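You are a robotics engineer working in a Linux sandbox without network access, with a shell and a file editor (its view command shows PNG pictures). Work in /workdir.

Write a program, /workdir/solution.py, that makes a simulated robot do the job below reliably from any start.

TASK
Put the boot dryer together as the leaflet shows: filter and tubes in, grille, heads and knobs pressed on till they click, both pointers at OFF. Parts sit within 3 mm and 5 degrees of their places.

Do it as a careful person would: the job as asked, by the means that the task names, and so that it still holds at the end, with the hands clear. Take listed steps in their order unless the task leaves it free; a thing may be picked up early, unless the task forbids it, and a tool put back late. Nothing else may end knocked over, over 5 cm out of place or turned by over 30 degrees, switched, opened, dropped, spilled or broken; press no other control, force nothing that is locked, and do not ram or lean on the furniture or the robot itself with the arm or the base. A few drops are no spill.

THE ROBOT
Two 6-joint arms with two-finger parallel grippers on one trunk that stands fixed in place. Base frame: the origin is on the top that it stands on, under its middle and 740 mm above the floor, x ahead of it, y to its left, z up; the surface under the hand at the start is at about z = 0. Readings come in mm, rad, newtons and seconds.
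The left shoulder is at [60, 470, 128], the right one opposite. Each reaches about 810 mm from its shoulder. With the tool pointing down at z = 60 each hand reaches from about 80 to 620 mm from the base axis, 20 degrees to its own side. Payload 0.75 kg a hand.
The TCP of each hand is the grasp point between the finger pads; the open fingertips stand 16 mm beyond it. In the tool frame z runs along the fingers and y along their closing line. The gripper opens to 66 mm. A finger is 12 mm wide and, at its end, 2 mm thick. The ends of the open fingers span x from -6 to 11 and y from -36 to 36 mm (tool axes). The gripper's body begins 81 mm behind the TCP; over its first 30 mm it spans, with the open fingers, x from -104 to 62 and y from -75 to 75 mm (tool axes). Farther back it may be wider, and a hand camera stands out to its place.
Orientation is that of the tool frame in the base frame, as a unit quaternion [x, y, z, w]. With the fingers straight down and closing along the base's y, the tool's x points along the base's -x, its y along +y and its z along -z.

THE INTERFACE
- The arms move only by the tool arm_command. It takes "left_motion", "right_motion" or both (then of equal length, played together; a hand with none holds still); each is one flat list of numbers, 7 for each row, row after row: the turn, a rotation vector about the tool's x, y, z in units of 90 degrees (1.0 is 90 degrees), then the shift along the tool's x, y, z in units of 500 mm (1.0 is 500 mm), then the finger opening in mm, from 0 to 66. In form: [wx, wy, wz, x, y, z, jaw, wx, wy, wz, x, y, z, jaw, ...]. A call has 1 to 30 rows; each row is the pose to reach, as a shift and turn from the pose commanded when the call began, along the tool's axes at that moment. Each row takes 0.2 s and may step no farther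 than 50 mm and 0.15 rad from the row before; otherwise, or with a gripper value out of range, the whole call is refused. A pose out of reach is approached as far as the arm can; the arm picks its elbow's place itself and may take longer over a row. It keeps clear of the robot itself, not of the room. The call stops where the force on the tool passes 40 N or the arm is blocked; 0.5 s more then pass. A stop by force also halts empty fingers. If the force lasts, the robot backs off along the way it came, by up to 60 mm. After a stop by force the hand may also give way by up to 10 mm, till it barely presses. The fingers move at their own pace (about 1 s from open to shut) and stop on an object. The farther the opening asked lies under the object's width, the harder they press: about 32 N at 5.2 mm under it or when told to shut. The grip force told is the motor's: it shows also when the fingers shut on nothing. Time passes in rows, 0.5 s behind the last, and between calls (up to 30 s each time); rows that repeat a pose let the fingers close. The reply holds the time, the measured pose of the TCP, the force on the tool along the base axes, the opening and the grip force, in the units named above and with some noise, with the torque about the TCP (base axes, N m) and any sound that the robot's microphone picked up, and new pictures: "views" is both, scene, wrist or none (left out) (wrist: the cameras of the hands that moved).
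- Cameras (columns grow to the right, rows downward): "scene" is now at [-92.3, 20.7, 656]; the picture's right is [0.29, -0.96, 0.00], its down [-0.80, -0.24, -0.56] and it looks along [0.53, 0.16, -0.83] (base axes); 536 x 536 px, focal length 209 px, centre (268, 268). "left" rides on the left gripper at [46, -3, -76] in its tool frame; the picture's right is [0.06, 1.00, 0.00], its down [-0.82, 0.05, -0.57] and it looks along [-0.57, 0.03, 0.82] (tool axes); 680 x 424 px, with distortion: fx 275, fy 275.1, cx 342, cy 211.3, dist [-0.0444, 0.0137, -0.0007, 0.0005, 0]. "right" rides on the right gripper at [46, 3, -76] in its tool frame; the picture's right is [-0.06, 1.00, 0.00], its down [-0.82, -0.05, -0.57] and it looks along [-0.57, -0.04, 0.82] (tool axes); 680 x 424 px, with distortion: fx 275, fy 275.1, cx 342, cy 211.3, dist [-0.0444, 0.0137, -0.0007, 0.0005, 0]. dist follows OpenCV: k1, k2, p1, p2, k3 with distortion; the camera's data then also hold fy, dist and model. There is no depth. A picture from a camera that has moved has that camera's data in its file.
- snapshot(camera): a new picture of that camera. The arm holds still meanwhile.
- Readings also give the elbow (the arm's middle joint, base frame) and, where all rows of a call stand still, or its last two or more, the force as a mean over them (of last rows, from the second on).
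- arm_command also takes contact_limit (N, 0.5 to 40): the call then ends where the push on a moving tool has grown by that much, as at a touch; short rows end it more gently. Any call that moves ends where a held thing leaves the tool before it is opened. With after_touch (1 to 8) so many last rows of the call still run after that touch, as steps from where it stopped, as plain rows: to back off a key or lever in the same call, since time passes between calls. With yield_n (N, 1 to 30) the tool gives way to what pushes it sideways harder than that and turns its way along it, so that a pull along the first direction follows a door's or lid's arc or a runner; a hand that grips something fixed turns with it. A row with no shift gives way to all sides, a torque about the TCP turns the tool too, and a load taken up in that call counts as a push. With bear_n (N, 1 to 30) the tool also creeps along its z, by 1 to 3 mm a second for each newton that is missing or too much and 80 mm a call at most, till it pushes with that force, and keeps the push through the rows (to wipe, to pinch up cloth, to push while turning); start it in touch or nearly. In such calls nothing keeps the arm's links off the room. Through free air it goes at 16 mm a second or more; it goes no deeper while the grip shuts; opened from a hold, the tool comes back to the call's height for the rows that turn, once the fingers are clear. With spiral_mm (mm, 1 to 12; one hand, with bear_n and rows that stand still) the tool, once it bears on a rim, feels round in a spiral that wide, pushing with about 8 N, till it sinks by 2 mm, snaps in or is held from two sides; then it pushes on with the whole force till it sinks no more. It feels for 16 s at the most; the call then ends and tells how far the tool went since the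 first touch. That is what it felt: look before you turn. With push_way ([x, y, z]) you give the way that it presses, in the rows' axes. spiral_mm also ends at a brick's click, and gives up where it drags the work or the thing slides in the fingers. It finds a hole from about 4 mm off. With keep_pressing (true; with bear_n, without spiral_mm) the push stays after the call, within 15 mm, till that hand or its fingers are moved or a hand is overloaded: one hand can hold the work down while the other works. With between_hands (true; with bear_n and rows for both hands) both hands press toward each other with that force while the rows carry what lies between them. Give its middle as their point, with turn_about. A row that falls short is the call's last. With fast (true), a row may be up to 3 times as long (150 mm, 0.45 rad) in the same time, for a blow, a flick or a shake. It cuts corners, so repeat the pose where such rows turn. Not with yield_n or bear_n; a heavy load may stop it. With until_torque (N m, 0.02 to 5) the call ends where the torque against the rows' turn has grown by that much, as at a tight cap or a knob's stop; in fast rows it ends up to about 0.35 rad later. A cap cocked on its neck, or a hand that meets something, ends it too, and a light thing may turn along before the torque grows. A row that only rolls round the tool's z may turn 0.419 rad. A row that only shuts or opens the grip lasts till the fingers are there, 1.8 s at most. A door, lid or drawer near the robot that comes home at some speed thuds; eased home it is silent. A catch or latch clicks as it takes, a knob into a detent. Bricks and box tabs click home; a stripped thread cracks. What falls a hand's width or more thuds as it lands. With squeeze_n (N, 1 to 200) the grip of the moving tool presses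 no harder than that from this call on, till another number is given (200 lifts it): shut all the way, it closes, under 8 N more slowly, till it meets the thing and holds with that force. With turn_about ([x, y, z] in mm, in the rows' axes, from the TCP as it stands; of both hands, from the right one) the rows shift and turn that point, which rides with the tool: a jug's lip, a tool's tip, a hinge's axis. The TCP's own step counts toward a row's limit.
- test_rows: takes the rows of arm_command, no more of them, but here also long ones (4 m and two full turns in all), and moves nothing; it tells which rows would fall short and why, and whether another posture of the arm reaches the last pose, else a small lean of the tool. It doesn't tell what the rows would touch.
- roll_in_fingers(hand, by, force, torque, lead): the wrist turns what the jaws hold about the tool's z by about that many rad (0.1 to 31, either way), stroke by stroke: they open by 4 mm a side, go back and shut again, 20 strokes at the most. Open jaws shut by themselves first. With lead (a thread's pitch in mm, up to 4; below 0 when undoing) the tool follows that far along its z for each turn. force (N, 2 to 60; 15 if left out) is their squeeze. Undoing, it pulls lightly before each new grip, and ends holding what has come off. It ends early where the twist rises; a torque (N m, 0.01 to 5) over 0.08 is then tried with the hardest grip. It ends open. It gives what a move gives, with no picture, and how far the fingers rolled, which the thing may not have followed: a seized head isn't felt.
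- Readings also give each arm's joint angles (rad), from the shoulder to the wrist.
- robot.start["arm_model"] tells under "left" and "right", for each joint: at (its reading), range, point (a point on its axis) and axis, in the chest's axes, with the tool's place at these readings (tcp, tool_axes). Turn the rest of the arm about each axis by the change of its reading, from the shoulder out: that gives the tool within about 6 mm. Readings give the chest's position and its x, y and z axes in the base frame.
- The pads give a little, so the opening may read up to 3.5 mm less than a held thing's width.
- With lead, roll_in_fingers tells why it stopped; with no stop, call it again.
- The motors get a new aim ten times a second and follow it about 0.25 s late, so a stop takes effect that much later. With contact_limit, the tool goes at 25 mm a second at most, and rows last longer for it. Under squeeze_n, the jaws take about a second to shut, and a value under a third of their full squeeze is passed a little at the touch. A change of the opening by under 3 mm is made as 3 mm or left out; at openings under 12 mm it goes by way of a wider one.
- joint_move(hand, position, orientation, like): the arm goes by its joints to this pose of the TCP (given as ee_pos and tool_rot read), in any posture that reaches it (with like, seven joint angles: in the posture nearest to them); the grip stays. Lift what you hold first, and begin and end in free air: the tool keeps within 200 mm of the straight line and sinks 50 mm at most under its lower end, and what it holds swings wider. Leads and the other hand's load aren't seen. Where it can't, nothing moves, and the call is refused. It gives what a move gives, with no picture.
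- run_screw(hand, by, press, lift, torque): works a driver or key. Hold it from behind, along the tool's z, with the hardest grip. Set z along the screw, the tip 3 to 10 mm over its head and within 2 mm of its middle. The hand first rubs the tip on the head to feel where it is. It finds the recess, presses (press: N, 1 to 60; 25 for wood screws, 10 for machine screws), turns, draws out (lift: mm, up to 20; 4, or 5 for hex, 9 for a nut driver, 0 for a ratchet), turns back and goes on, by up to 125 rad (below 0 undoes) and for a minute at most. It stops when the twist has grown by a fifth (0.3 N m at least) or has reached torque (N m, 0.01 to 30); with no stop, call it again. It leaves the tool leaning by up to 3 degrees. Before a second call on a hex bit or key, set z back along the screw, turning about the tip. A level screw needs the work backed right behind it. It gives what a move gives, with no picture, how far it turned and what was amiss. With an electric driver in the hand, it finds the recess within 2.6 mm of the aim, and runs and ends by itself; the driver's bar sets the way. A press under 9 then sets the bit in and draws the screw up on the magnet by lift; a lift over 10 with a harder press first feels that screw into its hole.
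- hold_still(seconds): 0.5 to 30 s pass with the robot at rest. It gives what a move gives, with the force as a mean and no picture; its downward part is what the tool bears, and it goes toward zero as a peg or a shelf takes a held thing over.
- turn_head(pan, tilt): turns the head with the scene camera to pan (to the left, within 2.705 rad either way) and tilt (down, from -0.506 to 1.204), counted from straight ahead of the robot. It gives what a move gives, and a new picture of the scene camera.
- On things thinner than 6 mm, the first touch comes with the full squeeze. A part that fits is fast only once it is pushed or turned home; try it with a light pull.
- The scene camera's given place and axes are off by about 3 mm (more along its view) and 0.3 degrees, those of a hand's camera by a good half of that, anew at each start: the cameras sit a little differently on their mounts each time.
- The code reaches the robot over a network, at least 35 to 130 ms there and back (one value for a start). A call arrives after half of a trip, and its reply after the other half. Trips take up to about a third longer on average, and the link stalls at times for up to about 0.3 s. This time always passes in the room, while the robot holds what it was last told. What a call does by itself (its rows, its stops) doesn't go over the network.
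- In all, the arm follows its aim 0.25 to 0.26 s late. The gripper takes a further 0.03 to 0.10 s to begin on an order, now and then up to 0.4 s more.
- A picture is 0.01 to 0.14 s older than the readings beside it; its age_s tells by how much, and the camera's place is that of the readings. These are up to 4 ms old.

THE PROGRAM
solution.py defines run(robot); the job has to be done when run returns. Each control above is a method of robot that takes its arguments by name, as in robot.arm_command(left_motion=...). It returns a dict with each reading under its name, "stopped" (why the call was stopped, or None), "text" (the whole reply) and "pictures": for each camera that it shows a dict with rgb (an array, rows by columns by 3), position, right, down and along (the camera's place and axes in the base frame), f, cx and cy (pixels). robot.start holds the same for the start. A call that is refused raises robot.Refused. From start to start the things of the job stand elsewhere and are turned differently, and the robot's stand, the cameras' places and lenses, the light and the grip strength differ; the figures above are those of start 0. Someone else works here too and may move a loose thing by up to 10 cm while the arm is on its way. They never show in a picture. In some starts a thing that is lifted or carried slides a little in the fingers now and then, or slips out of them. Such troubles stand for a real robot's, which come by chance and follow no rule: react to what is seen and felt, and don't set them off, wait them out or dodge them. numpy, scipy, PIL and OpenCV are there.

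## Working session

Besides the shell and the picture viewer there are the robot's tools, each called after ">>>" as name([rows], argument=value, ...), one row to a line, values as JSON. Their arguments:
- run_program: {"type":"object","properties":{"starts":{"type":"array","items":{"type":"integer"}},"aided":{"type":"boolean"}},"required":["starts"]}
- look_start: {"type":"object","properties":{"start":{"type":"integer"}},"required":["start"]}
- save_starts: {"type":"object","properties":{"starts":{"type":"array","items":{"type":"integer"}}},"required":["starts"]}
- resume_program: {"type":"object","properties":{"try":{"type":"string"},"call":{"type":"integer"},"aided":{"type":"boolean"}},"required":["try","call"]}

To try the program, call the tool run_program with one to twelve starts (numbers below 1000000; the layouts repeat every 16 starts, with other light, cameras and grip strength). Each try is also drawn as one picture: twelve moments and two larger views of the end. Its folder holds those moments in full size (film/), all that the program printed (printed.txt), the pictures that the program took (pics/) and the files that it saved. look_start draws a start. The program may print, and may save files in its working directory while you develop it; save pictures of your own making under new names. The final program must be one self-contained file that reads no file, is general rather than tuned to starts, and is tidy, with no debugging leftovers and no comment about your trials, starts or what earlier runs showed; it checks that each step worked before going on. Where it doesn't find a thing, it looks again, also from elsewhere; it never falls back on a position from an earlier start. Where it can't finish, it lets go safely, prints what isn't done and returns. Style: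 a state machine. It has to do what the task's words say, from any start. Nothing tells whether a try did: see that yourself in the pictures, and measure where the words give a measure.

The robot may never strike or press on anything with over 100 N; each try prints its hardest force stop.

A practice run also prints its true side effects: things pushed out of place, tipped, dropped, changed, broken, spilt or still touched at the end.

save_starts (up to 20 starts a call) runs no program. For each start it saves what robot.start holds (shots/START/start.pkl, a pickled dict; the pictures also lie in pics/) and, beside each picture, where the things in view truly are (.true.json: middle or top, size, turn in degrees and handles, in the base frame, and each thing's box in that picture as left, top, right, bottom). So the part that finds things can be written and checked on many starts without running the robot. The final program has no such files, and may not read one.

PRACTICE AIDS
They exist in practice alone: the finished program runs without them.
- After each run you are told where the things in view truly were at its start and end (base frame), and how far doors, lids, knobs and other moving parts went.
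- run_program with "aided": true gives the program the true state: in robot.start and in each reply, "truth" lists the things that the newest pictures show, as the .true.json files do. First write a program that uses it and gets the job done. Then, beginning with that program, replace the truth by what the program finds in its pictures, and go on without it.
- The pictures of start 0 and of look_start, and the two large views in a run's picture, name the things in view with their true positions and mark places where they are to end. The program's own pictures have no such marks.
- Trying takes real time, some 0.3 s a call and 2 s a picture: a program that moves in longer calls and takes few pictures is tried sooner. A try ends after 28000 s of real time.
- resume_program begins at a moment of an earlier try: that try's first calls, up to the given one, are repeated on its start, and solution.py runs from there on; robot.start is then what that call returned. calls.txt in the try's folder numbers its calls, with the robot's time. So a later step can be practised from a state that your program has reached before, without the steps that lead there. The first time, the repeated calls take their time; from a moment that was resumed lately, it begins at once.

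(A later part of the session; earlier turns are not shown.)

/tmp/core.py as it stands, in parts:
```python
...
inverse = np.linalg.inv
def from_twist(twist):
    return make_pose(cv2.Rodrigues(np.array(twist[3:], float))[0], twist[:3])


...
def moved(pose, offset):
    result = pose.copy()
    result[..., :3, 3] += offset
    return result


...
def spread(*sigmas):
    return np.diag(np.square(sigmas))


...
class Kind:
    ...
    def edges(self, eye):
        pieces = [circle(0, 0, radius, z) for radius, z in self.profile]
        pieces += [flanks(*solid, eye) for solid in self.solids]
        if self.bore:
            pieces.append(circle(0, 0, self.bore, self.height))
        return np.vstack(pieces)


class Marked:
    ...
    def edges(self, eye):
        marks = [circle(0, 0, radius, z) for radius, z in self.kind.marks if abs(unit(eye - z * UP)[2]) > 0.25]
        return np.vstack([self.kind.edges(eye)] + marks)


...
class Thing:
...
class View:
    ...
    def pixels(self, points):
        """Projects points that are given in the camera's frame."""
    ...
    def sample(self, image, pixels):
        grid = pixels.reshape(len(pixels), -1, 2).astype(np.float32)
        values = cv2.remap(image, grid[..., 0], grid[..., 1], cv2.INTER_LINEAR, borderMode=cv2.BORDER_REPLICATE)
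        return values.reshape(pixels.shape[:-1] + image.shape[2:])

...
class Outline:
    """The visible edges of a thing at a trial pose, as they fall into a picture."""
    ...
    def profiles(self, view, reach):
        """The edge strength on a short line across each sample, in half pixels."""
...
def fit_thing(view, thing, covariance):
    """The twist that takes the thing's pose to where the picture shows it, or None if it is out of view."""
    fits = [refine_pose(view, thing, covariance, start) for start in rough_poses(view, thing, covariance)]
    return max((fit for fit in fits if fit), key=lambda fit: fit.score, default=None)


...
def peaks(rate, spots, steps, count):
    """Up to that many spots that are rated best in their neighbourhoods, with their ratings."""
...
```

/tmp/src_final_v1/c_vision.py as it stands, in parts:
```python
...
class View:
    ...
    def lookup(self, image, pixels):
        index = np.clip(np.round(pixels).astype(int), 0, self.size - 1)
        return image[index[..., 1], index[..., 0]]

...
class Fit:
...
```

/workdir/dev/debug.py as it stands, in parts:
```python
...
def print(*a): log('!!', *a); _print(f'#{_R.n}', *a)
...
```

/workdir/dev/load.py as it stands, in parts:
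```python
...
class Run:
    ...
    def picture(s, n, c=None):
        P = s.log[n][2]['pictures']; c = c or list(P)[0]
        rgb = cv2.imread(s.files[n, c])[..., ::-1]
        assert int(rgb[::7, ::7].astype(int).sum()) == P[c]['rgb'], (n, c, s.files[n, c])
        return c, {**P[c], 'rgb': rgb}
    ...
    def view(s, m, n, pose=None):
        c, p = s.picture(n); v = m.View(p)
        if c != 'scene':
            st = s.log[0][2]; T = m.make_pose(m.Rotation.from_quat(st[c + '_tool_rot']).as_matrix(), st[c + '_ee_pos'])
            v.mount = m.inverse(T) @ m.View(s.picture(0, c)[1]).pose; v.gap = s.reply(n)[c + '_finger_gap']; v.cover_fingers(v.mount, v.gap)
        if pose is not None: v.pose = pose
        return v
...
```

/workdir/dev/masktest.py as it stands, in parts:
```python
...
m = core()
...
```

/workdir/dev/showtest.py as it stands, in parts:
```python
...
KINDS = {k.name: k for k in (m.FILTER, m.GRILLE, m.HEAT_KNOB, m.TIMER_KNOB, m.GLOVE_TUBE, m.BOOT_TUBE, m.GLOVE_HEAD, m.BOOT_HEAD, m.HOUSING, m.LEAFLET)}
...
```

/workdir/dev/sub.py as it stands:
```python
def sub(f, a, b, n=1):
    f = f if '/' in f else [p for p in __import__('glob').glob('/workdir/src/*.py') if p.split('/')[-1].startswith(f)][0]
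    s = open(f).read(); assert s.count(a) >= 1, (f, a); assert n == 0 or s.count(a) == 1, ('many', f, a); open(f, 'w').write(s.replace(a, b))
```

View /tmp/a.png

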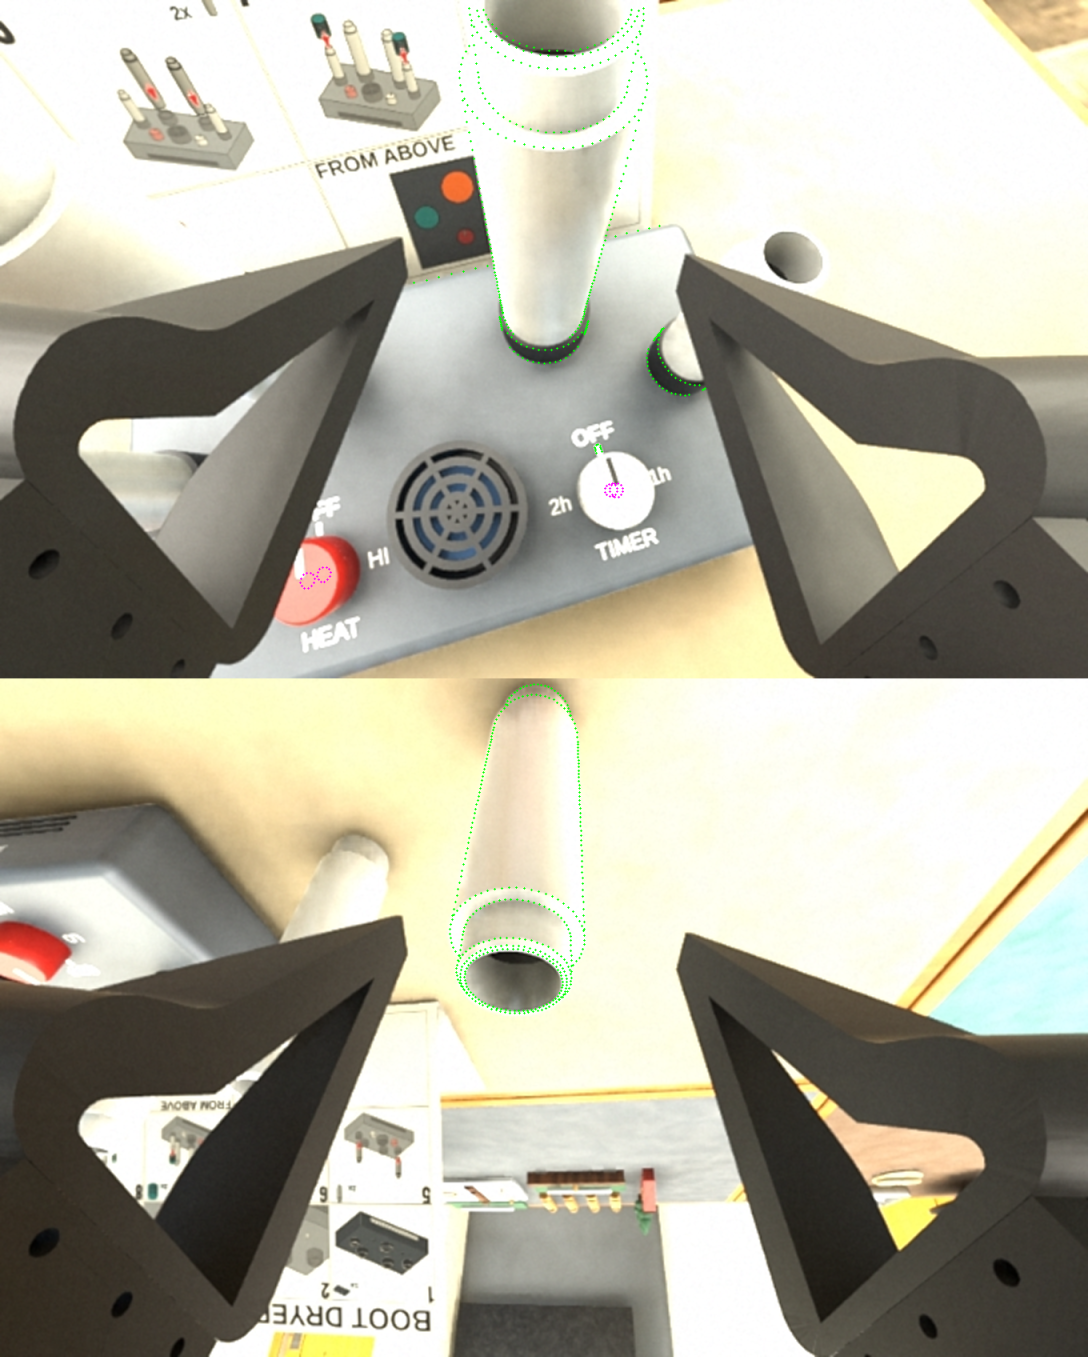

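```bash
cd /workdir && cat > dev/blown.py <<'E'
import sys; sys.path.insert(0,'/workdir/dev')
from showtest import *
K = dict(KINDS); K['dryer base'] = m.HOUSING; K['leaflet'] = m.LEAFLET
def stats(R, f):
    n = f[0]
    v = R.view(m, n, f[4]); v.blockers = [m.Thing(K[a], p) for a, p in f[5]]
    P = f[2] @ m.from_twist(f[6]['twist']); th = m.Thing(K[f[1]], P)
    o = m.Outline(v, th, P)
    if len(o.pixels) < 12: return None
    offs, st = o.profiles(v, 2)
    b, mid, a = st[:, :-2], st[:, 1:-1], st[:, 2:]
    pk = (mid >= b) & (mid > a) & (mid / (mid + 5) > 0.3) & (np.abs(offs[1:-1]) <= 0.8)
    hit = pk.any(1)
    line = o.pixels[:, None] + o.normal[:, None] * np.array([-1.5, 0, 1.5])[:, None]
    c = v.sample(v.rgb, line)
    lo = c.min((1, 2)); hi = c.max(2).min(1); g = c[..., 1].min(1)
    return hit, lo, hi, g
if __name__ == '__main__':
  for a in sys.argv[1:]:
    name, ns = a.split(':'); R = Run(name)
    for n in map(int, ns.split(',')):
        for f in R.fits:
            if f[0] == n and f[6]:
                s = stats(R, f)
                if s is None: continue
                hit, lo, hi, g = s
                print(name, n, f[1], f"m={f[6]['matched']:.2f} n={f[6]['count']} hit {hit.mean():.2f}", 'lo>230/240/248', [round(((lo > t) & ~hit).mean(), 2) for t in (230, 240, 248)], 'hi', [round(((hi > t) & ~hit).mean(), 2) for t in (240, 248, 252)], 'g', [round(((g > t) & ~hit).mean(), 2) for t in (240, 248)])
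E
grep -n "^!!" runs/039_start144/trace.txt; grep -B3 "^!!" runs/039_start144/trace.txt | grep "fit " ; python3 dev/blown.py 039_start144:297,411,647,803,910,972,1041 039_start137:26 039_start138:71 036_start135:521
```

```text
516:!! verify: the boot tube doesn't sit in its place
535:!! choose: no boot tube is to be seen
745:!! carry: the boot tube isn't where it was
773:!! choose: no boot tube is to be seen
792:!! choose: no boot tube is to be seen
811:!! choose: no boot tube is to be seen
861:!! carry: the boot tube isn't where it was
889:!! choose: no boot tube is to be seen
908:!! choose: no boot tube is to be seen
931:!! approach: the boot tube isn't where it was
950:!! choose: no boot tube is to be seen
973:!! approach: the boot tube isn't where it was
992:!! choose: no boot tube is to be seen
1015:!! approach: the boot tube isn't where it was
1017:!! Not done: boot tube, boot head
   #411 fit dryer base: m=0.79 n=117 s=0.47 d=[-1.2 -0.5 -0.3] [-0.1  0.1  0.1]
   #411 fit boot tube: m=0.43 n=283 s=0.29 d=[ 0.7 -0.1  2.8] [-0.9  0.5  0. ]
   #647 fit boot tube: m=0.43 n=275 s=0.28 d=[-3.  -1.1  0.5] [-0.3  1.2  0. ]
   #803 fit boot tube: m=0.40 n=273 s=0.26 d=[-2.9  1.5  0.6] [0.6 1.  0. ]
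   #910 fit boot tube: m=0.47 n=301 s=0.26 d=[ 1.5  0.9 -0.2] [ 0.3 -0.3  0. ]
   #972 fit boot tube: m=0.47 n=336 s=0.27 d=[-0.6  3.7  0.2] [0.5 0.4 0. ]
   #1041 fit boot tube: m=0.27 n=321 s=0.16 d=[-1.   1.3 -0.3] [0.  0.5 0. ]
039_start144 297 boot tube m=0.54 n=396 hit 0.53 lo>230/240/248 [np.float64(0.17), np.float64(0.11), np.float64(0.08)] hi [np.float64(0.29), np.float64(0.27), np.float64(0.24)] g [np.float64(0.27), np.float64(0.21)]
039_start144 411 dryer base m=0.79 n=117 hit 0.81 lo>230/240/248 [np.float64(0.0), np.float64(0.0), np.float64(0.0)] hi [np.float64(0.0), np.float64(0.0), np.float64(0.0)] g [np.float64(0.0), np.float64(0.0)]
039_start144 411 boot tube m=0.43 n=283 hit 0.40 lo>230/240/248 [np.float64(0.46), np.float64(0.44), np.float64(0.42)] hi [np.float64(0.47), np.float64(0.46), np.float64(0.44)] g [np.float64(0.46), np.float64(0.45)]
039_start144 647 boot head m=0.81 n=91 hit 0.80 lo>230/240/248 [np.float64(0.1), np.float64(0.08), np.float64(0.07)] hi [np.float64(0.16), np.float64(0.15), np.float64(0.15)] g [np.float64(0.14), np.float64(0.14)]
039_start144 647 boot head m=0.80 n=91 hit 0.79 lo>230/240/248 [np.float64(0.1), np.float64(0.08), np.float64(0.07)] hi [np.float64(0.18), np.float64(0.15), np.float64(0.15)] g [np.float64(0.14), np.float64(0.14)]
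039_start144 647 boot tube m=0.44 n=275 hit 0.42 lo>230/240/248 [np.float64(0.37), np.float64(0.32), np.float64(0.26)] hi [np.float64(0.4), np.float64(0.35), np.float64(0.28)] g [np.float64(0.39), np.float64(0.33)]
039_start144 647 boot tube m=0.43 n=275 hit 0.41 lo>230/240/248 [np.float64(0.39), np.float64(0.31), np.float64(0.24)] hi [np.float64(0.4), np.float64(0.32), np.float64(0.27)] g [np.float64(0.4), np.float64(0.31)]
039_start144 803 boot head m=0.77 n=90 hit 0.76 lo>230/240/248 [np.float64(0.13), np.float64(0.1), np.float64(0.08)] hi [np.float64(0.21), np.float64(0.2), np.float64(0.2)] g [np.float64(0.17), np.float64(0.13)]
039_start144 803 boot head m=0.77 n=90 hit 0.76 lo>230/240/248 [np.float64(0.13), np.float64(0.1), np.float64(0.08)] hi [np.float64(0.22), np.float64(0.2), np.float64(0.2)] g [np.float64(0.17), np.float64(0.13)]
039_start144 803 boot tube m=0.41 n=274 hit 0.39 lo>230/240/248 [np.float64(0.4), np.float64(0.37), np.float64(0.29)] hi [np.float64(0.43), np.float64(0.38), np.float64(0.34)] g [np.float64(0.42), np.float64(0.37)]
039_start144 803 boot tube m=0.40 n=273 hit 0.39 lo>230/240/248 [np.float64(0.42), np.float64(0.38), np.float64(0.27)] hi [np.float64(0.46), np.float64(0.37), np.float64(0.34)] g [np.float64(0.44), np.float64(0.36)]
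039_start144 910 boot tube m=0.47 n=301 hit 0.47 lo>230/240/248 [np.float64(0.33), np.float64(0.29), np.float64(0.22)] hi [np.float64(0.33), np.float64(0.32), np.float64(0.25)] g [np.float64(0.33), np.float64(0.32)]
039_start144 972 boot tube m=0.47 n=336 hit 0.46 lo>230/240/248 [np.float64(0.37), np.float64(0.29), np.float64(0.25)] hi [np.float64(0.35), np.float64(0.31), np.float64(0.27)] g [np.float64(0.35), np.float64(0.3)]
039_start144 1041 boot tube m=0.27 n=321 hit 0.27 lo>230/240/248 [np.float64(0.5), np.float64(0.43), np.float64(0.37)] hi [np.float64(0.5), np.float64(0.46), np.float64(0.41)] g [np.float64(0.5), np.float64(0.45)]
039_start137 26 air filter m=0.00 n=170 hit 0.00 lo>230/240/248 [np.float64(0.0), np.float64(0.0), np.float64(0.0)] hi [np.float64(0.0), np.float64(0.0), np.float64(0.0)] g [np.float64(0.0), np.float64(0.0)]
039_start138 71 filter grille m=0.11 n=112 hit 0.12 lo>230/240/248 [np.float64(0.0), np.float64(0.0), np.float64(0.0)] hi [np.float64(0.0), np.float64(0.0), np.float64(0.0)] g [np.float64(0.0), np.float64(0.0)]
036_start135 521 boot head m=0.00 n=139 hit 0.00 lo>230/240/248 [np.float64(0.0), np.float64(0.0), np.float64(0.0)] hi [np.float64(0.0), np.float64(0.0), np.float64(0.0)] g [np.float64(0.0), np.float64(0.0)]
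```

```bash
cd /workdir && cat src/d_finding.py
```

```text
# ---------------------------------------------------------------- finding things

def ramp(values, start, end):
    return np.clip((values - start) / (end - start), 0, 1)


def spots_round(centre, reach, step, heights=(0,)):
    """Spots (x, y, z, heading, pitch) within reach of the centre."""
    span = np.arange(-reach, reach + 1, step)
    spots = grid(span, span, heights, [0], [0])
    return spots[np.hypot(*spots.T[:2]) <= reach] + (*centre, 0, 0, 0)


def placed(spots):
    poses = spin(2, spots[:, 3]) @ spin(1, spots[:, 4])
    poses[:, :3, 3] = spots[:, :3]
    return poses


def peaks(rate, spots, steps, count):
    """Up to that many spots that are rated best in their neighbourhoods, with their ratings."""
    if not len(spots):
        return
    ratings = np.concatenate([rate(batch) for batch in np.array_split(spots, 1 + len(spots) // 4000)])
    nudges = np.unique(grid(*[(-step, 0, step) for step in steps]), axis=0)
    for _ in range(count):
        if ratings.max() < 0.3:
            return
        near = np.hypot(*(spots[:, :2] - spots[ratings.argmax(), :2]).T) < 3 * steps[0]
        best = spots[near][np.argsort(-ratings[near])[:8]]
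        ratings[near] = 0
        for scale in (0.6, 0.4, 0.25, 0.12):
            trials = best[:, None] + nudges * scale
            finer = rate(trials.reshape(-1, 5)).reshape(len(best), -1)
            best = trials[np.arange(len(best)), finer.argmax(1)]
        yield best[finer.max(1).argmax()], finer.max()


def spine(kind, poses):
    """Points along a part's axis."""
    return poses[..., None, :3, 3] + poses[..., None, :3, 2] * np.linspace(0.25, 0.7, 3)[:, None] * kind.height


def doubt_about(part, aside, turn):
    """The covariance of a part's pose. One that stands or lies flat can only slide and swing."""
    free = 1.0 if abs(math.sin(2 * lean(part.pose))) > 0.1 else 0.12
    middle = shift(*(part.pose @ part.kind.middle)[:3, 3])
    return carried_over(spread(aside, aside, free * aside, free * turn, free * turn, turn), inverse(part.pose) @ middle)


def support(points, dryer):
    """The height of what lies under each point: the dryer's deck or the table."""
    own = apply(inverse(dryer.pose), points)[..., :2]
    return np.where(((own > HOUSING.LOW[:2]) & (own < HOUSING.HIGH[:2])).all(-1), HOUSING.DECK, 0.0)


def silhouette(view, thing):
    if thing.kind is LEAFLET:
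        return view.hull(apply(thing.pose, LEAFLET.sheet([-215, 215], [-5, 310])))
    return np.max([view.hull(apply(thing.pose, np.vstack([circle(x, y, radius + 1.5, z, 16)[:, :3] for z in heights])))
                   for x, y, radius, *heights in thing.kind.solids], 0)


class Finder:
    """Finds things in a picture by their outlines and by how their colours stand out from the table's."""
    TABLE = grid(np.arange(-50, 560, 12), np.arange(-350, 500, 12), [0])

    def __init__(self, view, known):
        self.view = view
        view.blockers = list(known)
        self.taken = np.max([view.covered] + [silhouette(view, thing) for thing in known], 0)
        self.dryer = next((thing for thing in known if thing.kind is HOUSING), None)
        housing = deck = np.zeros_like(self.taken)
        if self.dryer:
            corners = apply(self.dryer.pose, grid(*zip(HOUSING.LOW - 3, HOUSING.HIGH + 3)))
            housing, deck = view.hull(corners), view.hull(corners[1::2]) & (self.taken == 0)

        red, green, blue = np.moveaxis(np.log((view.rgb + 8) / (330 - view.rgb)), -1, 0)
        self.over_deck = green - (np.median(green[deck > 0]) if deck.any() else 0)
        tones = np.stack([blue - red, green - (red + blue) / 2, green], -1)
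        pixels = view.project(self.TABLE)
        pixels = pixels[view.shows(pixels) & (view.lookup(self.taken | housing, pixels) == 0)]
        tones -= np.median(view.lookup(tones, pixels) if len(pixels) else tones.reshape(-1, 3), 0)
        plain = np.float32((np.abs(tones) < (0.15, 0.06, 0.7)).all(-1) & (self.taken | housing == 0))[..., None]
        tones -= cv2.GaussianBlur(tones * plain, (0, 0), 20) / (cv2.GaussianBlur(plain, (0, 0), 20)[..., None] + 0.02)
        self.tones = tones * np.float32((2, 2, 1))

        cool, green, light = np.moveaxis(tones, -1, 0)
        neutral = ramp(cool, 0.07, 0.2) * ramp(cool, 1.25, 1.0) * ramp(green, 0.25, 0.12)
        self.maps = {"white": neutral * np.where(housing, ramp(self.over_deck, 0.1, 0.45), ramp(light, -1.5, -1.0)),
                     "black": neutral * np.where(housing, ramp(self.over_deck, -0.3, -0.6), ramp(light, -0.35, -0.65)),
                     "grey": neutral * ramp(cool, 0.35, 0.5) * ramp(light - cool, -0.4, -0.65),
                     "paper": neutral * (1 - housing),
                     "blue": ramp(cool, 0.8, 1.2) * ramp(green, 0.25, 0.1),
                     "teal": ramp(cool, 0.5, 0.9) * ramp(green, 0.12, 0.28),
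                     "red": ramp(cool, -0.2, -0.5) * ramp(green, -0.25, -0.5),
                     "orange": ramp(cool, -0.1, -0.3) * ramp(green, -0.6, -0.4)}

    def claim(self, thing):
        """Takes a thing's pixels out of the search for others."""
        self.taken |= silhouette(self.view, thing)
        self.view.blockers.append(thing)

    def share(self, colour, pixels, unknown):
        """The mean likeness to a colour over each row of pixels. Those that tell nothing count less, as unknown."""
        free = self.view.shows(pixels) & (self.view.lookup(self.taken, pixels) == 0)
        return np.average(np.where(free, self.view.lookup(self.maps[colour], pixels), unknown), -1, 0.4 + 0.6 * free)

    def contrast(self, first, second):
        step = np.linalg.norm(self.view.lookup(self.tones, first) - self.view.lookup(self.tones, second), axis=-1)
        return np.where(self.view.shows(first) & self.view.shows(second), step / (step + 0.25), 0.3)

    def darkness(self, spots, around):
        light = [self.view.lookup(self.tones[..., 2], pixels).mean(-1) for pixels in (spots, around)]
        return np.where(self.view.shows(spots).all(-1), ramp(light[1] - light[0], 0, 0.7), 0.3)

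    def vacant(self, seat):
        """Whether the black mouth of the collar round a tube's seat shows."""
        pixels = self.view.project(apply(seat, circle(0, 0, 6, 21, 4)[:, :3]))
        return self.view.shows(pixels).all() and self.view.lookup(self.over_deck, pixels).mean() < -1.0

    def marks(self, poses, points):
        return self.view.project(np.einsum("nij,kj->nki", poses[:, :3, :3], points) + poses[:, None, :3, 3])

    def rate_dryer(self, poses):
        rim = np.vstack([grid(np.linspace(-140, 140, 7), [-90, 86]), grid([-160, 160], np.linspace(-70, 70, 4))])
        out = np.sign(rim) * (np.abs(rim) > (150, 80))
        deck = self.share("grey", self.marks(poses, np.c_[rim - 8 * out, np.full(len(rim), 66)]), 0.6)
        outside = [self.marks(poses, np.c_[rim + 8 * out, np.full(len(rim), z)]) for z in (0, 66)]
        beyond = np.minimum(*[self.share("grey", pixels[..., None, :], 0.3) for pixels in outside])
        plain = self.marks(poses, np.array([(x, y, 66) for x in (-110, 110) for y in (-70, 60)]))
        sockets = [self.darkness(self.marks(poses, circle(x, y, inner - 8, top - 4, 4)[:, :3]), plain)
                   for x, y, _, inner, top in HOUSING.COLLARS[:4]]
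        return 0.7 * (deck - beyond.mean(1)) + 0.3 * np.mean(sockets, 0)

    def rate_leaflet(self, poses):
        inner, outer = ([LEAFLET.sheet([-210 - by, 210 + by], np.linspace(20, 290, 8)),
                         LEAFLET.sheet(np.linspace(-190, 190, 8), [-by, 306 + by])] for by in (-7, 7))
        inner, outer = self.marks(poses, np.vstack(inner)), self.marks(poses, np.vstack(outer))
        panel = self.darkness(self.marks(poses, LEAFLET.sheet([45, 105, 165], [50, 75])),
                              self.marks(poses, LEAFLET.sheet([-170, -20, 195], [50, 75])))
        facing = ((self.view.pose[:3, 3] - poses[:, :3, 3]) * poses[:, :3, 1]).sum(1) < 0
        return facing * (0.4 * self.share("paper", inner, 0.7) - 0.2 * self.share("paper", outer, 0.4)
                         + 0.5 * self.contrast(inner, outer).mean(1) + 0.2 * panel)

    def rate_part(self, kind, poses):
        view, axis = self.view, poses[:, None, :3, 2]
        sight = view.pose[:3, 3] - (poses[:, None, :3, 3] + axis * kind.height / 2)
        margin = np.maximum(1.5 * np.linalg.norm(sight, axis=-1, keepdims=True) / view.focal[0], 2.5)
        sight = unit(sight)
        across = unit(np.cross(axis, sight) + 1e-6 * poses[:, None, :3, 0])
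        along, steep = np.cross(sight, across), (axis * sight).sum(-1, keepdims=True)
        arc = np.linspace(0, math.pi, 7)[1:-1]
        sides = np.linspace(0.12, 0.88, 2 + int(kind.height // 20)) * kind.height
        angles = np.r_[arc, -arc, 0 * sides, 0 * sides + math.pi][:, None]
        heights = np.r_[0 * arc + kind.height, 0 * arc, sides, sides][:, None]
        radii = np.interp(heights, *np.array(kind.profile).T[::-1])
        middle = poses[:, None, :3, 3] + axis * heights
        rim = middle + radii * (np.cos(angles) * across + np.sin(angles) * np.abs(steep) * along)
        out = unit(np.cos(angles) * np.maximum(np.abs(steep), 0.3) * across + np.sin(angles) * along)
        inner, outer = view.project(rim - margin * out), view.project(rim + margin * out)
        core = view.project(poses[:, None, :3, 3] + axis * sides[:, None])
        fill = self.share(kind.colour, np.concatenate([inner, core], 1), 0.5)
        rating = fill * (0.6 + 0.5 * self.contrast(inner, outer).mean(1)) - 0.4 * self.share(kind.colour, outer, 0.2)
        if kind.bore:
            mouth = self.darkness(self.marks(poses, circle(0, 0, 2, kind.height, 3)[:, :3]), core)
            rating += np.where(axis[:, 0, 2] > 0.5, 0.3 * (mouth - 0.7), 0)
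        return rating

    def sharpness(self, points):
        """The pixels to a millimetre with which each point shows; none where it is hidden."""
        view, eye, local = self.view, self.view.pose[:3, 3], inverse(self.dryer.pose)
        pixels = view.project(points)
        free = view.shows(pixels) & (view.lookup(self.taken, pixels) == 0)
        free[free] = ~HOUSING.hides(apply(local, points[free]), apply(local, eye))
        return free * view.focal[0] / np.linalg.norm(points - eye, axis=-1)

    def best_pose(self, rate, places, headings, least):
        spots = (places[:, None] + np.outer(headings, (0, 0, 0, 1, 0))).reshape(-1, 5)
        spot, rating = max(peaks(lambda spots: rate(placed(spots)), spots, (16, 16, 0, 8 * DEG, 0), 6),
                           key=lambda peak: peak[1], default=(None, 0))
        return placed(spot[None])[0] if rating > least else None

    def find_dryer(self, centre, reach, headings):
        """The dryer's pose, or None."""
        places = spots_round(centre, reach, 16)
        grey = self.share("grey", self.view.project(places[:, None, :3] + HOUSING.DECK * UP), 0) > 0.3
        pose = self.best_pose(self.rate_dryer, places[grey], headings, 0.4)
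        if pose is not None:
            fit = fit_thing(self.view, Thing(HOUSING, pose), spread(5, 5, 0.1, 0.001, 0.001, 0.025))
            if fit and fit.matched > 0.55:
                return pose @ from_twist(fit.twist)
        return None

    def find_leaflet(self, centre, reach):
        """The leaflet's pose, or None."""
        return self.best_pose(self.rate_leaflet, spots_round(centre, reach, 16), np.arange(0, 360, 8) * DEG, 0.68)


class PartSearch:
    """Finds parts in their seats, and standing or lying on the table or the deck; in several pictures also leaning."""
    MIDDLE, REACH = (200, 0), 620

    def __init__(self, views, known, seats):
        self.finders, self.known, self.seats = [Finder(view, known) for view in views], known, seats

    def room(self, points):
        return np.min([thing_distance(points, thing) for thing in self.known], 0)

    def unlikely(self, part):
        """A handicap for a part that is on its head, reaches into something, or leans without a thing to lean on."""
        skin = apply(part.pose, np.vstack([circle(0, 0, part.kind.radius, z, 24)[:, :3]
                                           for z in np.linspace(0, part.kind.height, 3 + int(part.kind.height // 8))]))
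        room, leans = self.room(skin).min(), abs(math.sin(2 * lean(part.pose))) > 0.1
        return (0.15 * ramp(lean(part.pose), 100 * DEG, 150 * DEG) + 0.5 * ramp(skin[:, 2].min(), -4, -12)
                + leans * 0.5 * (ramp(room, 5, 15) + ramp(room, -9, -18)))

    def pooled(self, points, value):
        """For each row of points, the mean of value(finder, rows) over the pictures, by how sharply they show it."""
        total, weights = np.zeros(len(points)), np.full(len(points), 1e-6)
        for finder in self.finders:
            weight = finder.sharpness(points).mean(1)
            rows = np.flatnonzero(weight)
            if len(rows):
                total[rows] += weight[rows] * value(finder, rows)
                weights += weight
        return total / weights

    def rate(self, kind, poses):
        return self.pooled(spine(kind, poses), lambda finder, rows: finder.rate_part(kind, poses[rows]))

    def edge_score(self, part):
        def score(finder, _):
            fit = refine_pose(finder.view, part, doubt_about(part, 2, 0.02), np.zeros(6))
            return fit.score if fit else 0

        return self.pooled(spine(part.kind, part.pose[None]), score)[0]

    def postures(self, kind):
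        """For each way to rest: places of the part's middle, turns (heading, pitch), search steps and a handicap."""
        places = spots_round(self.MIDDLE, self.REACH, 7)
        places[:, 2] = support(places[:, :3], self.finders[0].dryer)
        yield places + (0, 0, kind.height / 2, 0, 0), grid([0], [0]), (7, 7, 0, 0, 0), 0.0
        yield places + (0, 0, kind.radius, 0, 0), grid(np.arange(0, 180, 12), [90]), (7, 7, 0, 12 * DEG, 0), 0.05
        if len(self.finders) > 1:
            places = spots_round(self.MIDDLE, self.REACH, 12, np.arange(kind.radius, 150, 12))
            room = self.room(places[:, :3])
            places = places[(room > kind.radius / 3) & (room < math.hypot(kind.radius, kind.height / 2) + 4)]
            yield places, grid(np.arange(0, 360, 30), (30, 55, 78)), (10, 10, 10, 25 * DEG, 20 * DEG), 0.12

    def proposals(self, kind):
        """Parts of a kind that may be there by their colour, each with the score of its edges."""
        def poses(spots):
            return placed(spots) @ inverse(kind.middle)

        for part in [Thing(*seat) for seat in self.seats if seat[0] is kind]:
            yield part, self.edge_score(part) - 0.05
        for places, turns, steps, handicap in self.postures(kind):
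            middles = places[:, None, :3]
            likeness = self.pooled(middles, lambda finder, rows: finder.share(
                kind.colour, finder.view.project(middles[rows]), 0))
            places = places[likeness > (0.6 if steps[2] else 0.3)]
            spots = (places[:, None] + np.c_[np.zeros((len(turns), 3)), turns * DEG]).reshape(-1, 5)
            for spot, _ in peaks(lambda spots: self.rate(kind, poses(spots)), spots, steps, 5):
                for pose in poses(spot[None]) @ np.array([np.eye(4), kind.flip]):
                    part = Thing(kind, pose)
                    yield part, self.edge_score(part) - handicap - self.unlikely(part)

    def find(self, kinds, least):
        """Those of the wanted parts that show well enough, the best match first."""
        wanted, found = list(kinds), []
        trials = [trial for kind in dict.fromkeys(kinds) for trial in self.proposals(kind)]
        while trials:
            ratings = [edges + self.rate(part.kind, part.pose[None])[0] for part, edges in trials]
            if max(ratings) < least:
                break
            part = trials[np.argmax(ratings)][0]
            found.append(part)
            wanted.remove(part.kind)
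            for finder in self.finders:
                finder.claim(part)
            trials = [trial for trial in trials if trial[0].kind in wanted]
        return found
```

```bash
cd /workdir && sed -n 514,560p runs/039_start144/trace.txt; python3 dev/over.py 039_start144:1041 && cp /tmp/a.png /tmp/a411.png && python3 dev/over.py 039_start144:647 && cp /tmp/a.png /tmp/a297.png && python3 - <<'E'
import cv2, numpy as np
a=cv2.imread('/tmp/a411.png'); b=cv2.imread('/tmp/a297.png')
cv2.imwrite('/tmp/a.png', cv2.resize(np.vstack([a,b]),None,fx=.7,fy=.7,interpolation=cv2.INTER_AREA))
E
```

```text
   #411 fit boot tube: m=0.43 n=283 s=0.29 d=[ 0.7 -0.1  2.8] [-0.9  0.5  0. ]
   lost boot tube@[479.8 -50.9 148.5] lean 0 yaw 99.6
!! verify: the boot tube doesn't sit in its place
#411 t=611.2 cpu=73 RECOVER
#414 t=615.8 cpu=73 SURVEY
   #417 fit-scene dryer base: m=0.77 n=311 s=0.45 d=[-0.5  1.7  0. ] [-0.   0.   0.1]
#417 t=626.0 cpu=74 CALIBRATE
#417 t=626.0 cpu=74 SEARCH
   #421 fit dryer base: none
   #423 fit dryer base: m=0.61 n=251 s=0.39 d=[-0.1  0.   0.1] [0.  0.  0.1]
   #425 fit dryer base: m=0.84 n=216 s=0.57 d=[0.7 2.5 0.7] [ 0.1 -0.1  0.1]
   #428 fit dryer base: m=0.76 n=86 s=0.46 d=[-1.4 -0.1 -0.5] [-0.1  0.1  0. ]
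   #430 fit dryer base: m=0.61 n=216 s=0.39 d=[-0.6  1.9  0.4] [0.2 0.  0.1]
   #435 fit dryer base: m=0.76 n=270 s=0.37 d=[ 0.7  1.5 -0. ] [-0.1  0.  -0. ]
   #437 fit dryer base: m=0.53 n=199 s=0.30 d=[-0.8  0.4  0.3] [ 0.1  0.1 -0.1]
   #439 fit dryer base: m=0.55 n=305 s=0.34 d=[-0.5  1.7  0.9] [ 0.   0.1 -0.1]
   #442 fit dryer base: m=0.77 n=264 s=0.41 d=[0.6 2.1 1.8] [ 0.3 -0.  -0. ]
   #445 fit dryer base: m=0.54 n=219 s=0.30 d=[0.5 0.7 0.4] [ 0.1 -0.  -0. ]
   #446 search ['boot tube'] 1.15
   #446 search ['boot tube'] 0.95
#446 t=715.4 cpu=109 CHOOSE
!! choose: no boot tube is to be seen
#446 t=715.4 cpu=109 RECOVER
#446 t=715.4 cpu=109 SURVEY
   #447 fit-scene dryer base: m=0.79 n=336 s=0.46 d=[-0.6  1.4  0. ] [-0.   0.  -0.1]
#447 t=715.4 cpu=109 CALIBRATE
#447 t=715.4 cpu=109 SEARCH
   #451 fit dryer base: m=0.87 n=167 s=0.48 d=[0.2 0.9 0. ] [0.1 0.  0.2]
   #453 fit dryer base: m=0.84 n=57 s=0.43 d=[0.1 2.  1. ] [ 0.1 -0.1  0.1]
   #456 fit dryer base: none
   #458 fit dryer base: m=0.70 n=270 s=0.45 d=[-0.3  1.5  0.8] [ 0.2  0.1 -0.1]
   #460 fit dryer base: m=0.95 n=64 s=0.46 d=[-1.3 -0.6 -0.6] [-0.1  0.1  0.1]
   #465 fit dryer base: m=0.82 n=77 s=0.39 d=[-0.8  0.4  0.5] [ 0.   0.1 -0. ]
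   #467 fit dryer base: m=0.52 n=266 s=0.28 d=[-0.5  0.2  0.4] [ 0.   0.1 -0.1]
   #469 fit dryer base: none
   #472 fit dryer base: m=0.76 n=258 s=0.46 d=[-0.1  0.1 -0.1] [-0.1  0.  -0.1]
   #475 fit dryer base: m=0.66 n=205 s=0.31 d=[0.6 1.9 1.7] [ 0.3 -0.1 -0. ]
   #476 search ['boot tube'] 1.15 
      boot tube@[481.1 -50.5 148.5] lean 0 yaw 0.0 r=1.30
#476 t=827.8 cpu=125 CHOOSE
#476 t=827.8 cpu=125 APPROACH right boot tube@[481.1 -50.5 148.5] lean 0 yaw 0.0 tilt 44 aside=False
   #478 fit boot tube: m=0.71 n=310 s=0.38 d=[0.5 0.2 0.3] [-0.2  0.1  0. ]
   #479 fit-scene dryer base: m=0.90 n=286 s=0.53 d=[-0.6  1.3  0. ] [-0.  0. -0.]
#479 t=846.0 cpu=126 VERIFY
   #480 fit dryer base: m=0.71 n=145 s=0.40 d=[-1.1  0.4  0.3] [ 0.   0.1 -0. ]
   #480 fit boot tube: m=0.73 n=310 s=0.38 d=[-0.2 -0.8  0.1] [-0.5  0.5 -0. ]
   RESULT boot tube@[481.1 -50.7 148.5] lean 1 yaw -0.0 rel [ 0.8 -0.2  0. ] survey turn 92.3 
```

View /tmp/a.png

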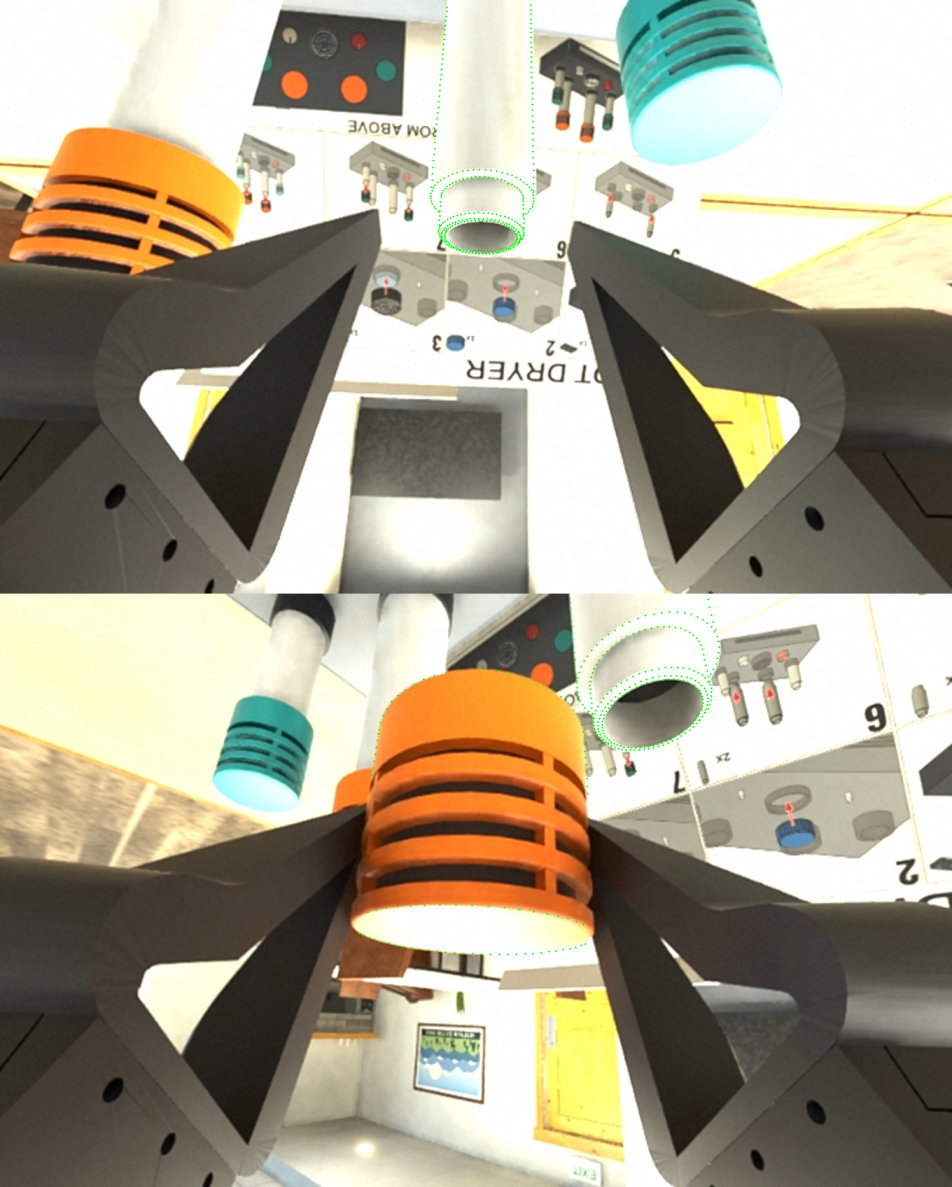

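```bash
cd /workdir && cp -r src /tmp/src_v22 && python3 - <<'E'
import sys; sys.path.insert(0,'dev')
from sub import sub
sub('c_', '''    matched = float(((np.abs(miss) < 0.8) & (peaks[rows, chosen] > 0.3)).mean())
    score = (weight.sum() - 0.5 * twist @ prior @ twist) / (count + 20)
    return Fit(twist, inverse(information + prior), matched, count, score)
''', '''    found = (np.abs(miss) < 0.8) & (peaks[rows, chosen] > 0.3)
    glared = ~found & (view.lookup(view.rgb, outline.pixels).min(-1) > GLARE) & (thing.kind.colour == "white")
    telling = max(count - int(glared.sum()), count // 2 - count // 20)
    score = (weight.sum() - 0.5 * twist @ prior @ twist) / (count + 20)
    return Fit(twist, inverse(information + prior), float(found.sum() / telling), telling, score)
''')
sub('c_', '''

class View:''', '''GLARE = 230


class View:''')
E
sed -n 1,10p src/c_vision.py; cat src/b_shapes.py
```

```text
# ---------------------------------------------------------------- pictures

FINGER_OUTLINE = np.array([[10.5, -0.3, 17.5], [10.5, 3, 17.5], [22.5, 28, -39], [25, 28, -46], [25, 90, -46],
                           [-24, 90, -62], [-22, 0.8, -60], [-2, -0.3, 12]])
GLARE = 230


class View:
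    """A picture with its lens. Its pose is the camera's: x to the right, y down, z along the view."""

# ---------------------------------------------------------------- the things of the job

@dataclass(frozen=True)
class Kind:
    """A round part. Its profile lists the corners (radius, z) of its outer wall from the bottom up.

    The marks are further circles (radius, z) that tell its ends apart. The grips are heights for the fingertips.
    A part that sinks deeper than they can follow is let go proud of its seat. Steepest is the most, in degrees,
    that the hand may lean to put it in.
    """
    name: str
    colour: str
    profile: tuple
    grips: tuple
    marks: tuple = ()
    bore: float = 0.0
    steepest: float = 90.0
    clicks: bool = False
    pointer: bool = False
    proud: float = 0.0

    @property
    def radius(self):
        return max(radius for radius, _ in self.profile)

    @property
    def height(self):
        return self.profile[-1][1]

    @property
    def solids(self):
        """The upright cylinders (x, y, radius, bottom, top) that fill the part."""
        return [(0.0, 0.0, min(below, above), bottom, top)
                for (below, bottom), (above, top) in zip(self.profile, self.profile[1:]) if top > bottom]

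    @property
    def middle(self):
        return shift(z=self.height / 2)

    @property
    def flip(self):
        """The turn that sets the part on its head."""
        return shift(z=self.height) @ spin(0, math.pi)

    def edges(self, eye):
        pieces = [circle(0, 0, radius, z) for radius, z in self.profile]
        pieces += [flanks(*solid, eye) for solid in self.solids]
        if self.bore:
            pieces.append(circle(0, 0, self.bore, self.height))
        return np.vstack(pieces)


class Marked:
    """A kind of part with its marks among its edges, unless the eye sees them edge-on."""

    def __init__(self, kind):
        self.kind, self.solids = kind, kind.solids

    def edges(self, eye):
        marks = [circle(0, 0, radius, z) for radius, z in self.kind.marks if abs(unit(eye - z * UP)[2]) > 0.25]
        return np.vstack([self.kind.edges(eye)] + marks)


def circle(x, y, radius, z, count=64):
    """Edge samples of a level circle. A row holds a point, its tangent and the way to the brighter side, if known."""
    angle = np.linspace(0, 2 * math.pi, count, endpoint=False)
    out = np.c_[np.cos(angle), np.sin(angle), np.zeros(count)]
    return np.c_[out * radius + (x, y, z), np.cross(UP, out), np.zeros((count, 3))]


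def line(start, end, spacing, normal=(0, 0, 0)):
    """Edge samples between two points. With the normal of a surface, its brighter side lies to the left."""
    points = np.linspace(start, end, 1 + round(np.linalg.norm(end - start) / spacing))[1:-1]
    tangent = unit(end - start)
    return np.c_[points, np.tile([*tangent, *np.cross(normal, tangent)], (len(points), 1))]


def flanks(x, y, radius, bottom, top, eye, dark=False):
    """Edge samples of the two lines that outline an upright cylinder from the eye."""
    bearing = math.atan2(eye[1] - y, eye[0] - x)
    opening = math.acos(min(1.0, radius / max(math.hypot(eye[0] - x, eye[1] - y), 1e-6)))
    heights = np.arange(bottom + 2, top - 1, 2.0 if top - bottom < 60 else 3.0) if opening > 0.5 else []
    rows = []
    for angle in (bearing - opening, bearing + opening):
        c, s = math.cos(angle), math.sin(angle)
        rows += [(x + radius * c, y + radius * s, z, 0, 0, 1, c * dark, s * dark, 0) for z in heights]
    return np.reshape(rows, (-1, 9))


KNOB = ((16, 0), (16, 19.3), (14.8, 20.5))
FILTER = Kind("air filter", "blue", ((19.6, 0), (21, 1.5), (21, 20.5), (19.6, 22)), (10,), steepest=45, proud=5)
GRILLE = Kind("filter grille", "black", ((29, 0), (29, 27)), (7,),
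              ((26.6, 0), (22.2, 27), (18.2, 27), (15.3, 27)), steepest=45, clicks=True)
HEAT_KNOB = Kind("heat knob", "red", KNOB, (5,), ((4.8, 0),), steepest=45, clicks=True, pointer=True)
TIMER_KNOB = Kind("timer knob", "white", KNOB, (5,), ((4.8, 0),), steepest=45, clicks=True, pointer=True)
GLOVE_TUBE = Kind("glove tube", "white",
                  ((12.8, 0), (12.8, 20.5), (15.5, 20.5), (15.5, 94.4), (11.5, 94.4), (11.5, 108.5), (10.3, 110)),
                  (50, 68), bore=9)
BOOT_TUBE = Kind("boot tube", "white",
                 ((17.3, 0), (17.3, 20.5), (20, 20.5), (20, 149.2), (16, 149.2), (16, 163.5), (14.8, 165)),
                 (100, 122), bore=13.6)
GLOVE_HEAD = Kind("glove head", "teal", ((21, 0), (21, 46)), (14,), ((13.2, 0),), clicks=True)
BOOT_HEAD = Kind("boot head", "orange", ((27, 0), (27, 50)), (16,), ((17.7, 0),), clicks=True)


class Housing:
    """The dryer's base. Its x runs to the right and its y to the back, where the pointers' OFF lies."""
    name = "dryer base"
    LOW, HIGH = np.array([-160.0, -92.0, 0.0]), np.array([160.0, 88.0, 66.0])
    DECK, ROUNDING = 66.0, 8.0
    COLLARS = ((-60, 43, 22.5, 18.5, 88), (60, 43, 22.5, 18.5, 88), (-124, 3, 18, 14, 88), (124, 3, 18, 14, 88),
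               (0, -38, 25, 22.5, 78))
    SHAFTS = [(-68, -48, 3, 66, 81), (68, -48, 3, 66, 81)]
    solids = [(x, y, outer, 66.0, top) for x, y, outer, _, top in COLLARS]

    def hides(self, points, eye):
        """Which of the points lie in the box or behind it."""
        with np.errstate(divide="ignore", invalid="ignore"):
            ends = np.sort([(self.LOW - points) / (eye - points), (self.HIGH - points) / (eye - points)], 0)
        return np.maximum(ends[0].max(-1), 0.02) <= np.minimum(ends[1].min(-1), 1)

    def skyline(self, eye):
        """Edge samples where the deck's rounded borders curve away from the eye."""
        low, high = self.LOW + self.ROUNDING, self.HIGH - self.ROUNDING
        corners = np.array([(low[0], low[1], high[2]), (high[0], low[1], high[2]), high, (low[0], high[1], high[2])])
        for start, end in zip(corners, np.roll(corners, -1, 0)):
            out = np.cross(unit(end - start), UP)
            back, rise = (start - eye) @ out, (eye - start)[2]
            slope = math.atan2(rise, back) - math.asin(self.ROUNDING / max(math.hypot(back, rise), self.ROUNDING))
            if 0 < slope < 76 * DEG:
                offset = self.ROUNDING * (math.sin(slope) * out + math.cos(slope) * UP)
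                yield line(start + offset, end + offset, 7)

    def edges(self, eye):
        pieces = list(self.skyline(eye))
        for x, y, *_ in self.SHAFTS:
            tick = np.array([(-1.4, 16.6, 0), (1.4, 16.6, 0), (1.4, 22.3, 0), (-1.4, 22.3, 0)]) + (x, y, self.DECK)
            pieces += [line(start, end, 0.9, UP) for start, end in zip(tick, np.roll(tick, -1, 0))]
        for x, y, outer, inner, top in self.COLLARS:
            rim, foot, mouth = circle(x, y, outer, top, 48), circle(x, y, outer, self.DECK, 48), \
                circle(x, y, inner, top, 48)
            out = np.cross(rim[:, 3:6], UP)
            rim[:, 6:], foot[:, 6:], mouth[:, 6:] = UP, -UP, out
            near = (unit(eye - rim[:, :3]) * out).sum(1) > 0.12
            dark_inside = ((unit(eye - mouth[:, :3]) * out).sum(1) < -0.12) | (top > 80)
            pieces += [rim[near], foot[near], mouth[dark_inside], flanks(x, y, outer, self.DECK, top, eye, dark=True)]
        return np.vstack(pieces)


class Leaflet:
    """The leaflet's stand: a sheet that leans back along y from its lower edge, with props behind it."""
    name = "leaflet"
    HALF_WIDTH, DEPTH, HEIGHT, SLANT = 210.0, 193.0, 265.0, 30 * DEG
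    solids = []

    def sheet(self, across, up):
        """Points of the sheet, by their distances from its middle line and from its lower edge."""
        return np.array([(x, way * math.sin(self.SLANT), way * math.cos(self.SLANT)) for x in across for way in up])

    def distance(self, points):
        half = np.array([self.HALF_WIDTH, self.DEPTH / 2, self.HEIGHT / 2])
        before = points[..., 2] * math.sin(self.SLANT) - points[..., 1] * math.cos(self.SLANT)
        return np.maximum(before, box_distance(np.abs(points - half * (0, 1, 1)) - half))


HOUSING, LEAFLET = Housing(), Leaflet()


@dataclass(eq=False)
class Thing:
    kind: object
    pose: np.ndarray
    aimed: bool = False
    inspected: bool = False
```

```bash
cd /workdir && python3 - <<'E'
import sys; sys.path.insert(0,'dev')
from sub import sub
sub('c_', '''    glared = ~found & (view.lookup(view.rgb, outline.pixels).min(-1) > GLARE) & (thing.kind.colour == "white")
    telling = max(count - int(glared.sum()), count // 2 - count // 20)
''', '''    burnt_out = ~found & (view.lookup(view.rgb, outline.pixels).min(-1) > GLARE)
    telling = max(count - int(burnt_out.sum()), round(0.45 * count))
''')
sub('c_', '''class Fit:
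    twist''', '''class Fit:
    """Count is the number of outline samples that tell something, and matched their share that lies on edges."""
    twist''')
E
cat > dev/falseacc.py <<'E'
import sys; sys.path.insert(0,'/workdir/dev')
from showtest import *
K = dict(KINDS); K['dryer base'] = m.HOUSING; K['leaflet'] = m.LEAFLET
R = Run(sys.argv[1]); rng = np.random.default_rng(1)
seen = set(); T = []; F = []
for f in R.fits:
    n = f[0]
    if not f[6] or (n, f[1]) in seen or R.picture(n)[0] != sys.argv[2]: continue
    seen.add((n, f[1]))
    v = R.view(m, n, f[4]); v.blockers = [m.Thing(K[a], p) for a, p in f[5]]
    g = m.fit_thing(v, m.Thing(K[f[1]], f[2]), f[3])
    T.append((n, f[1], f[6]['matched'], g.matched, f[6]['count'], g.count))
    if 'tube' in f[1] or 'timer' in f[1] or 'dryer' in f[1]:
        for _ in range(4):
            a = rng.uniform(0, 6.28); d = rng.uniform(35, 90)
            P = m.moved(f[2], np.array([d * np.cos(a), d * np.sin(a), 0]))
            cov = f[3] + m.spread(3, 3, 0.1, 0.001, 0.001, 0.02)
            m.GLARE = 999; g0 = m.fit_thing(v, m.Thing(K[f[1]], P), cov); m.GLARE = 230
            g = m.fit_thing(v, m.Thing(K[f[1]], P), cov)
            if g and g.count >= 40: F.append((n, f[1], g0.matched, g.matched, g.count, d))
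print('true, lowest:'); [print('  ', t[0], t[1], np.round(t[2:], 2)) for t in sorted(T, key=lambda t: t[2])[:14]]
print('false:', len(F), 'old>=.5', sum(f[2] >= .5 for f in F), 'new>=.5', sum(f[3] >= .5 for f in F))
[print('  ', t[0], t[1], np.round(t[2:], 2)) for t in sorted(F, key=lambda t: -t[3])[:12]]
E
time python3 dev/falseacc.py 039_start144 left
```

```text
true, lowest:
   1041 boot tube [  0.27   0.6  321.   144.  ]
   803 boot tube [  0.41   0.9  274.   123.  ]
   708 dryer base [  0.42   0.54 195.   151.  ]
   411 boot tube [  0.43   0.85 283.   144.  ]
   647 boot tube [  0.44   0.95 275.   127.  ]
   949 dryer base [  0.44   0.68 253.   165.  ]
   972 boot tube [  0.47   0.98 336.   160.  ]
   910 boot tube [  0.47   0.93 301.   153.  ]
   856 dryer base [  0.47   0.69 186.   127.  ]
   496 glove tube [  0.51   0.93 317.   175.  ]
   247 glove tube [  0.51   0.75 180.   123.  ]
   757 dryer base [  0.51   0.69 301.   223.  ]
   700 dryer base [  0.54   0.84 175.   112.  ]
   297 boot tube [  0.54   0.8  396.   267.  ]
false: 496 old>=.5 5 new>=.5 20
   292 glove tube [  0.6    0.75 239.    44.14]
   247 glove tube [ 0.32  0.7  43.   44.62]
   285 glove tube [  0.48   0.67 135.    69.23]
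   279 glove tube [ 0.33  0.64 66.   39.5 ]
   972 boot tube [  0.34   0.6  150.    62.  ]
   292 glove tube [  0.52   0.6  189.    65.27]
   972 boot tube [  0.32   0.59 144.    57.18]
   803 boot tube [  0.26   0.59 123.    79.33]
   208 glove tube [ 0.26  0.57 40.   61.86]
   1041 boot tube [ 0.26  0.57 68.   47.61]
   783 boot tube [ 0.32  0.57 93.   81.06]
   972 boot tube [  0.29   0.56 156.    37.9 ]
real	3m31.240s
user	3m27.833s
sys	0m3.065s
```

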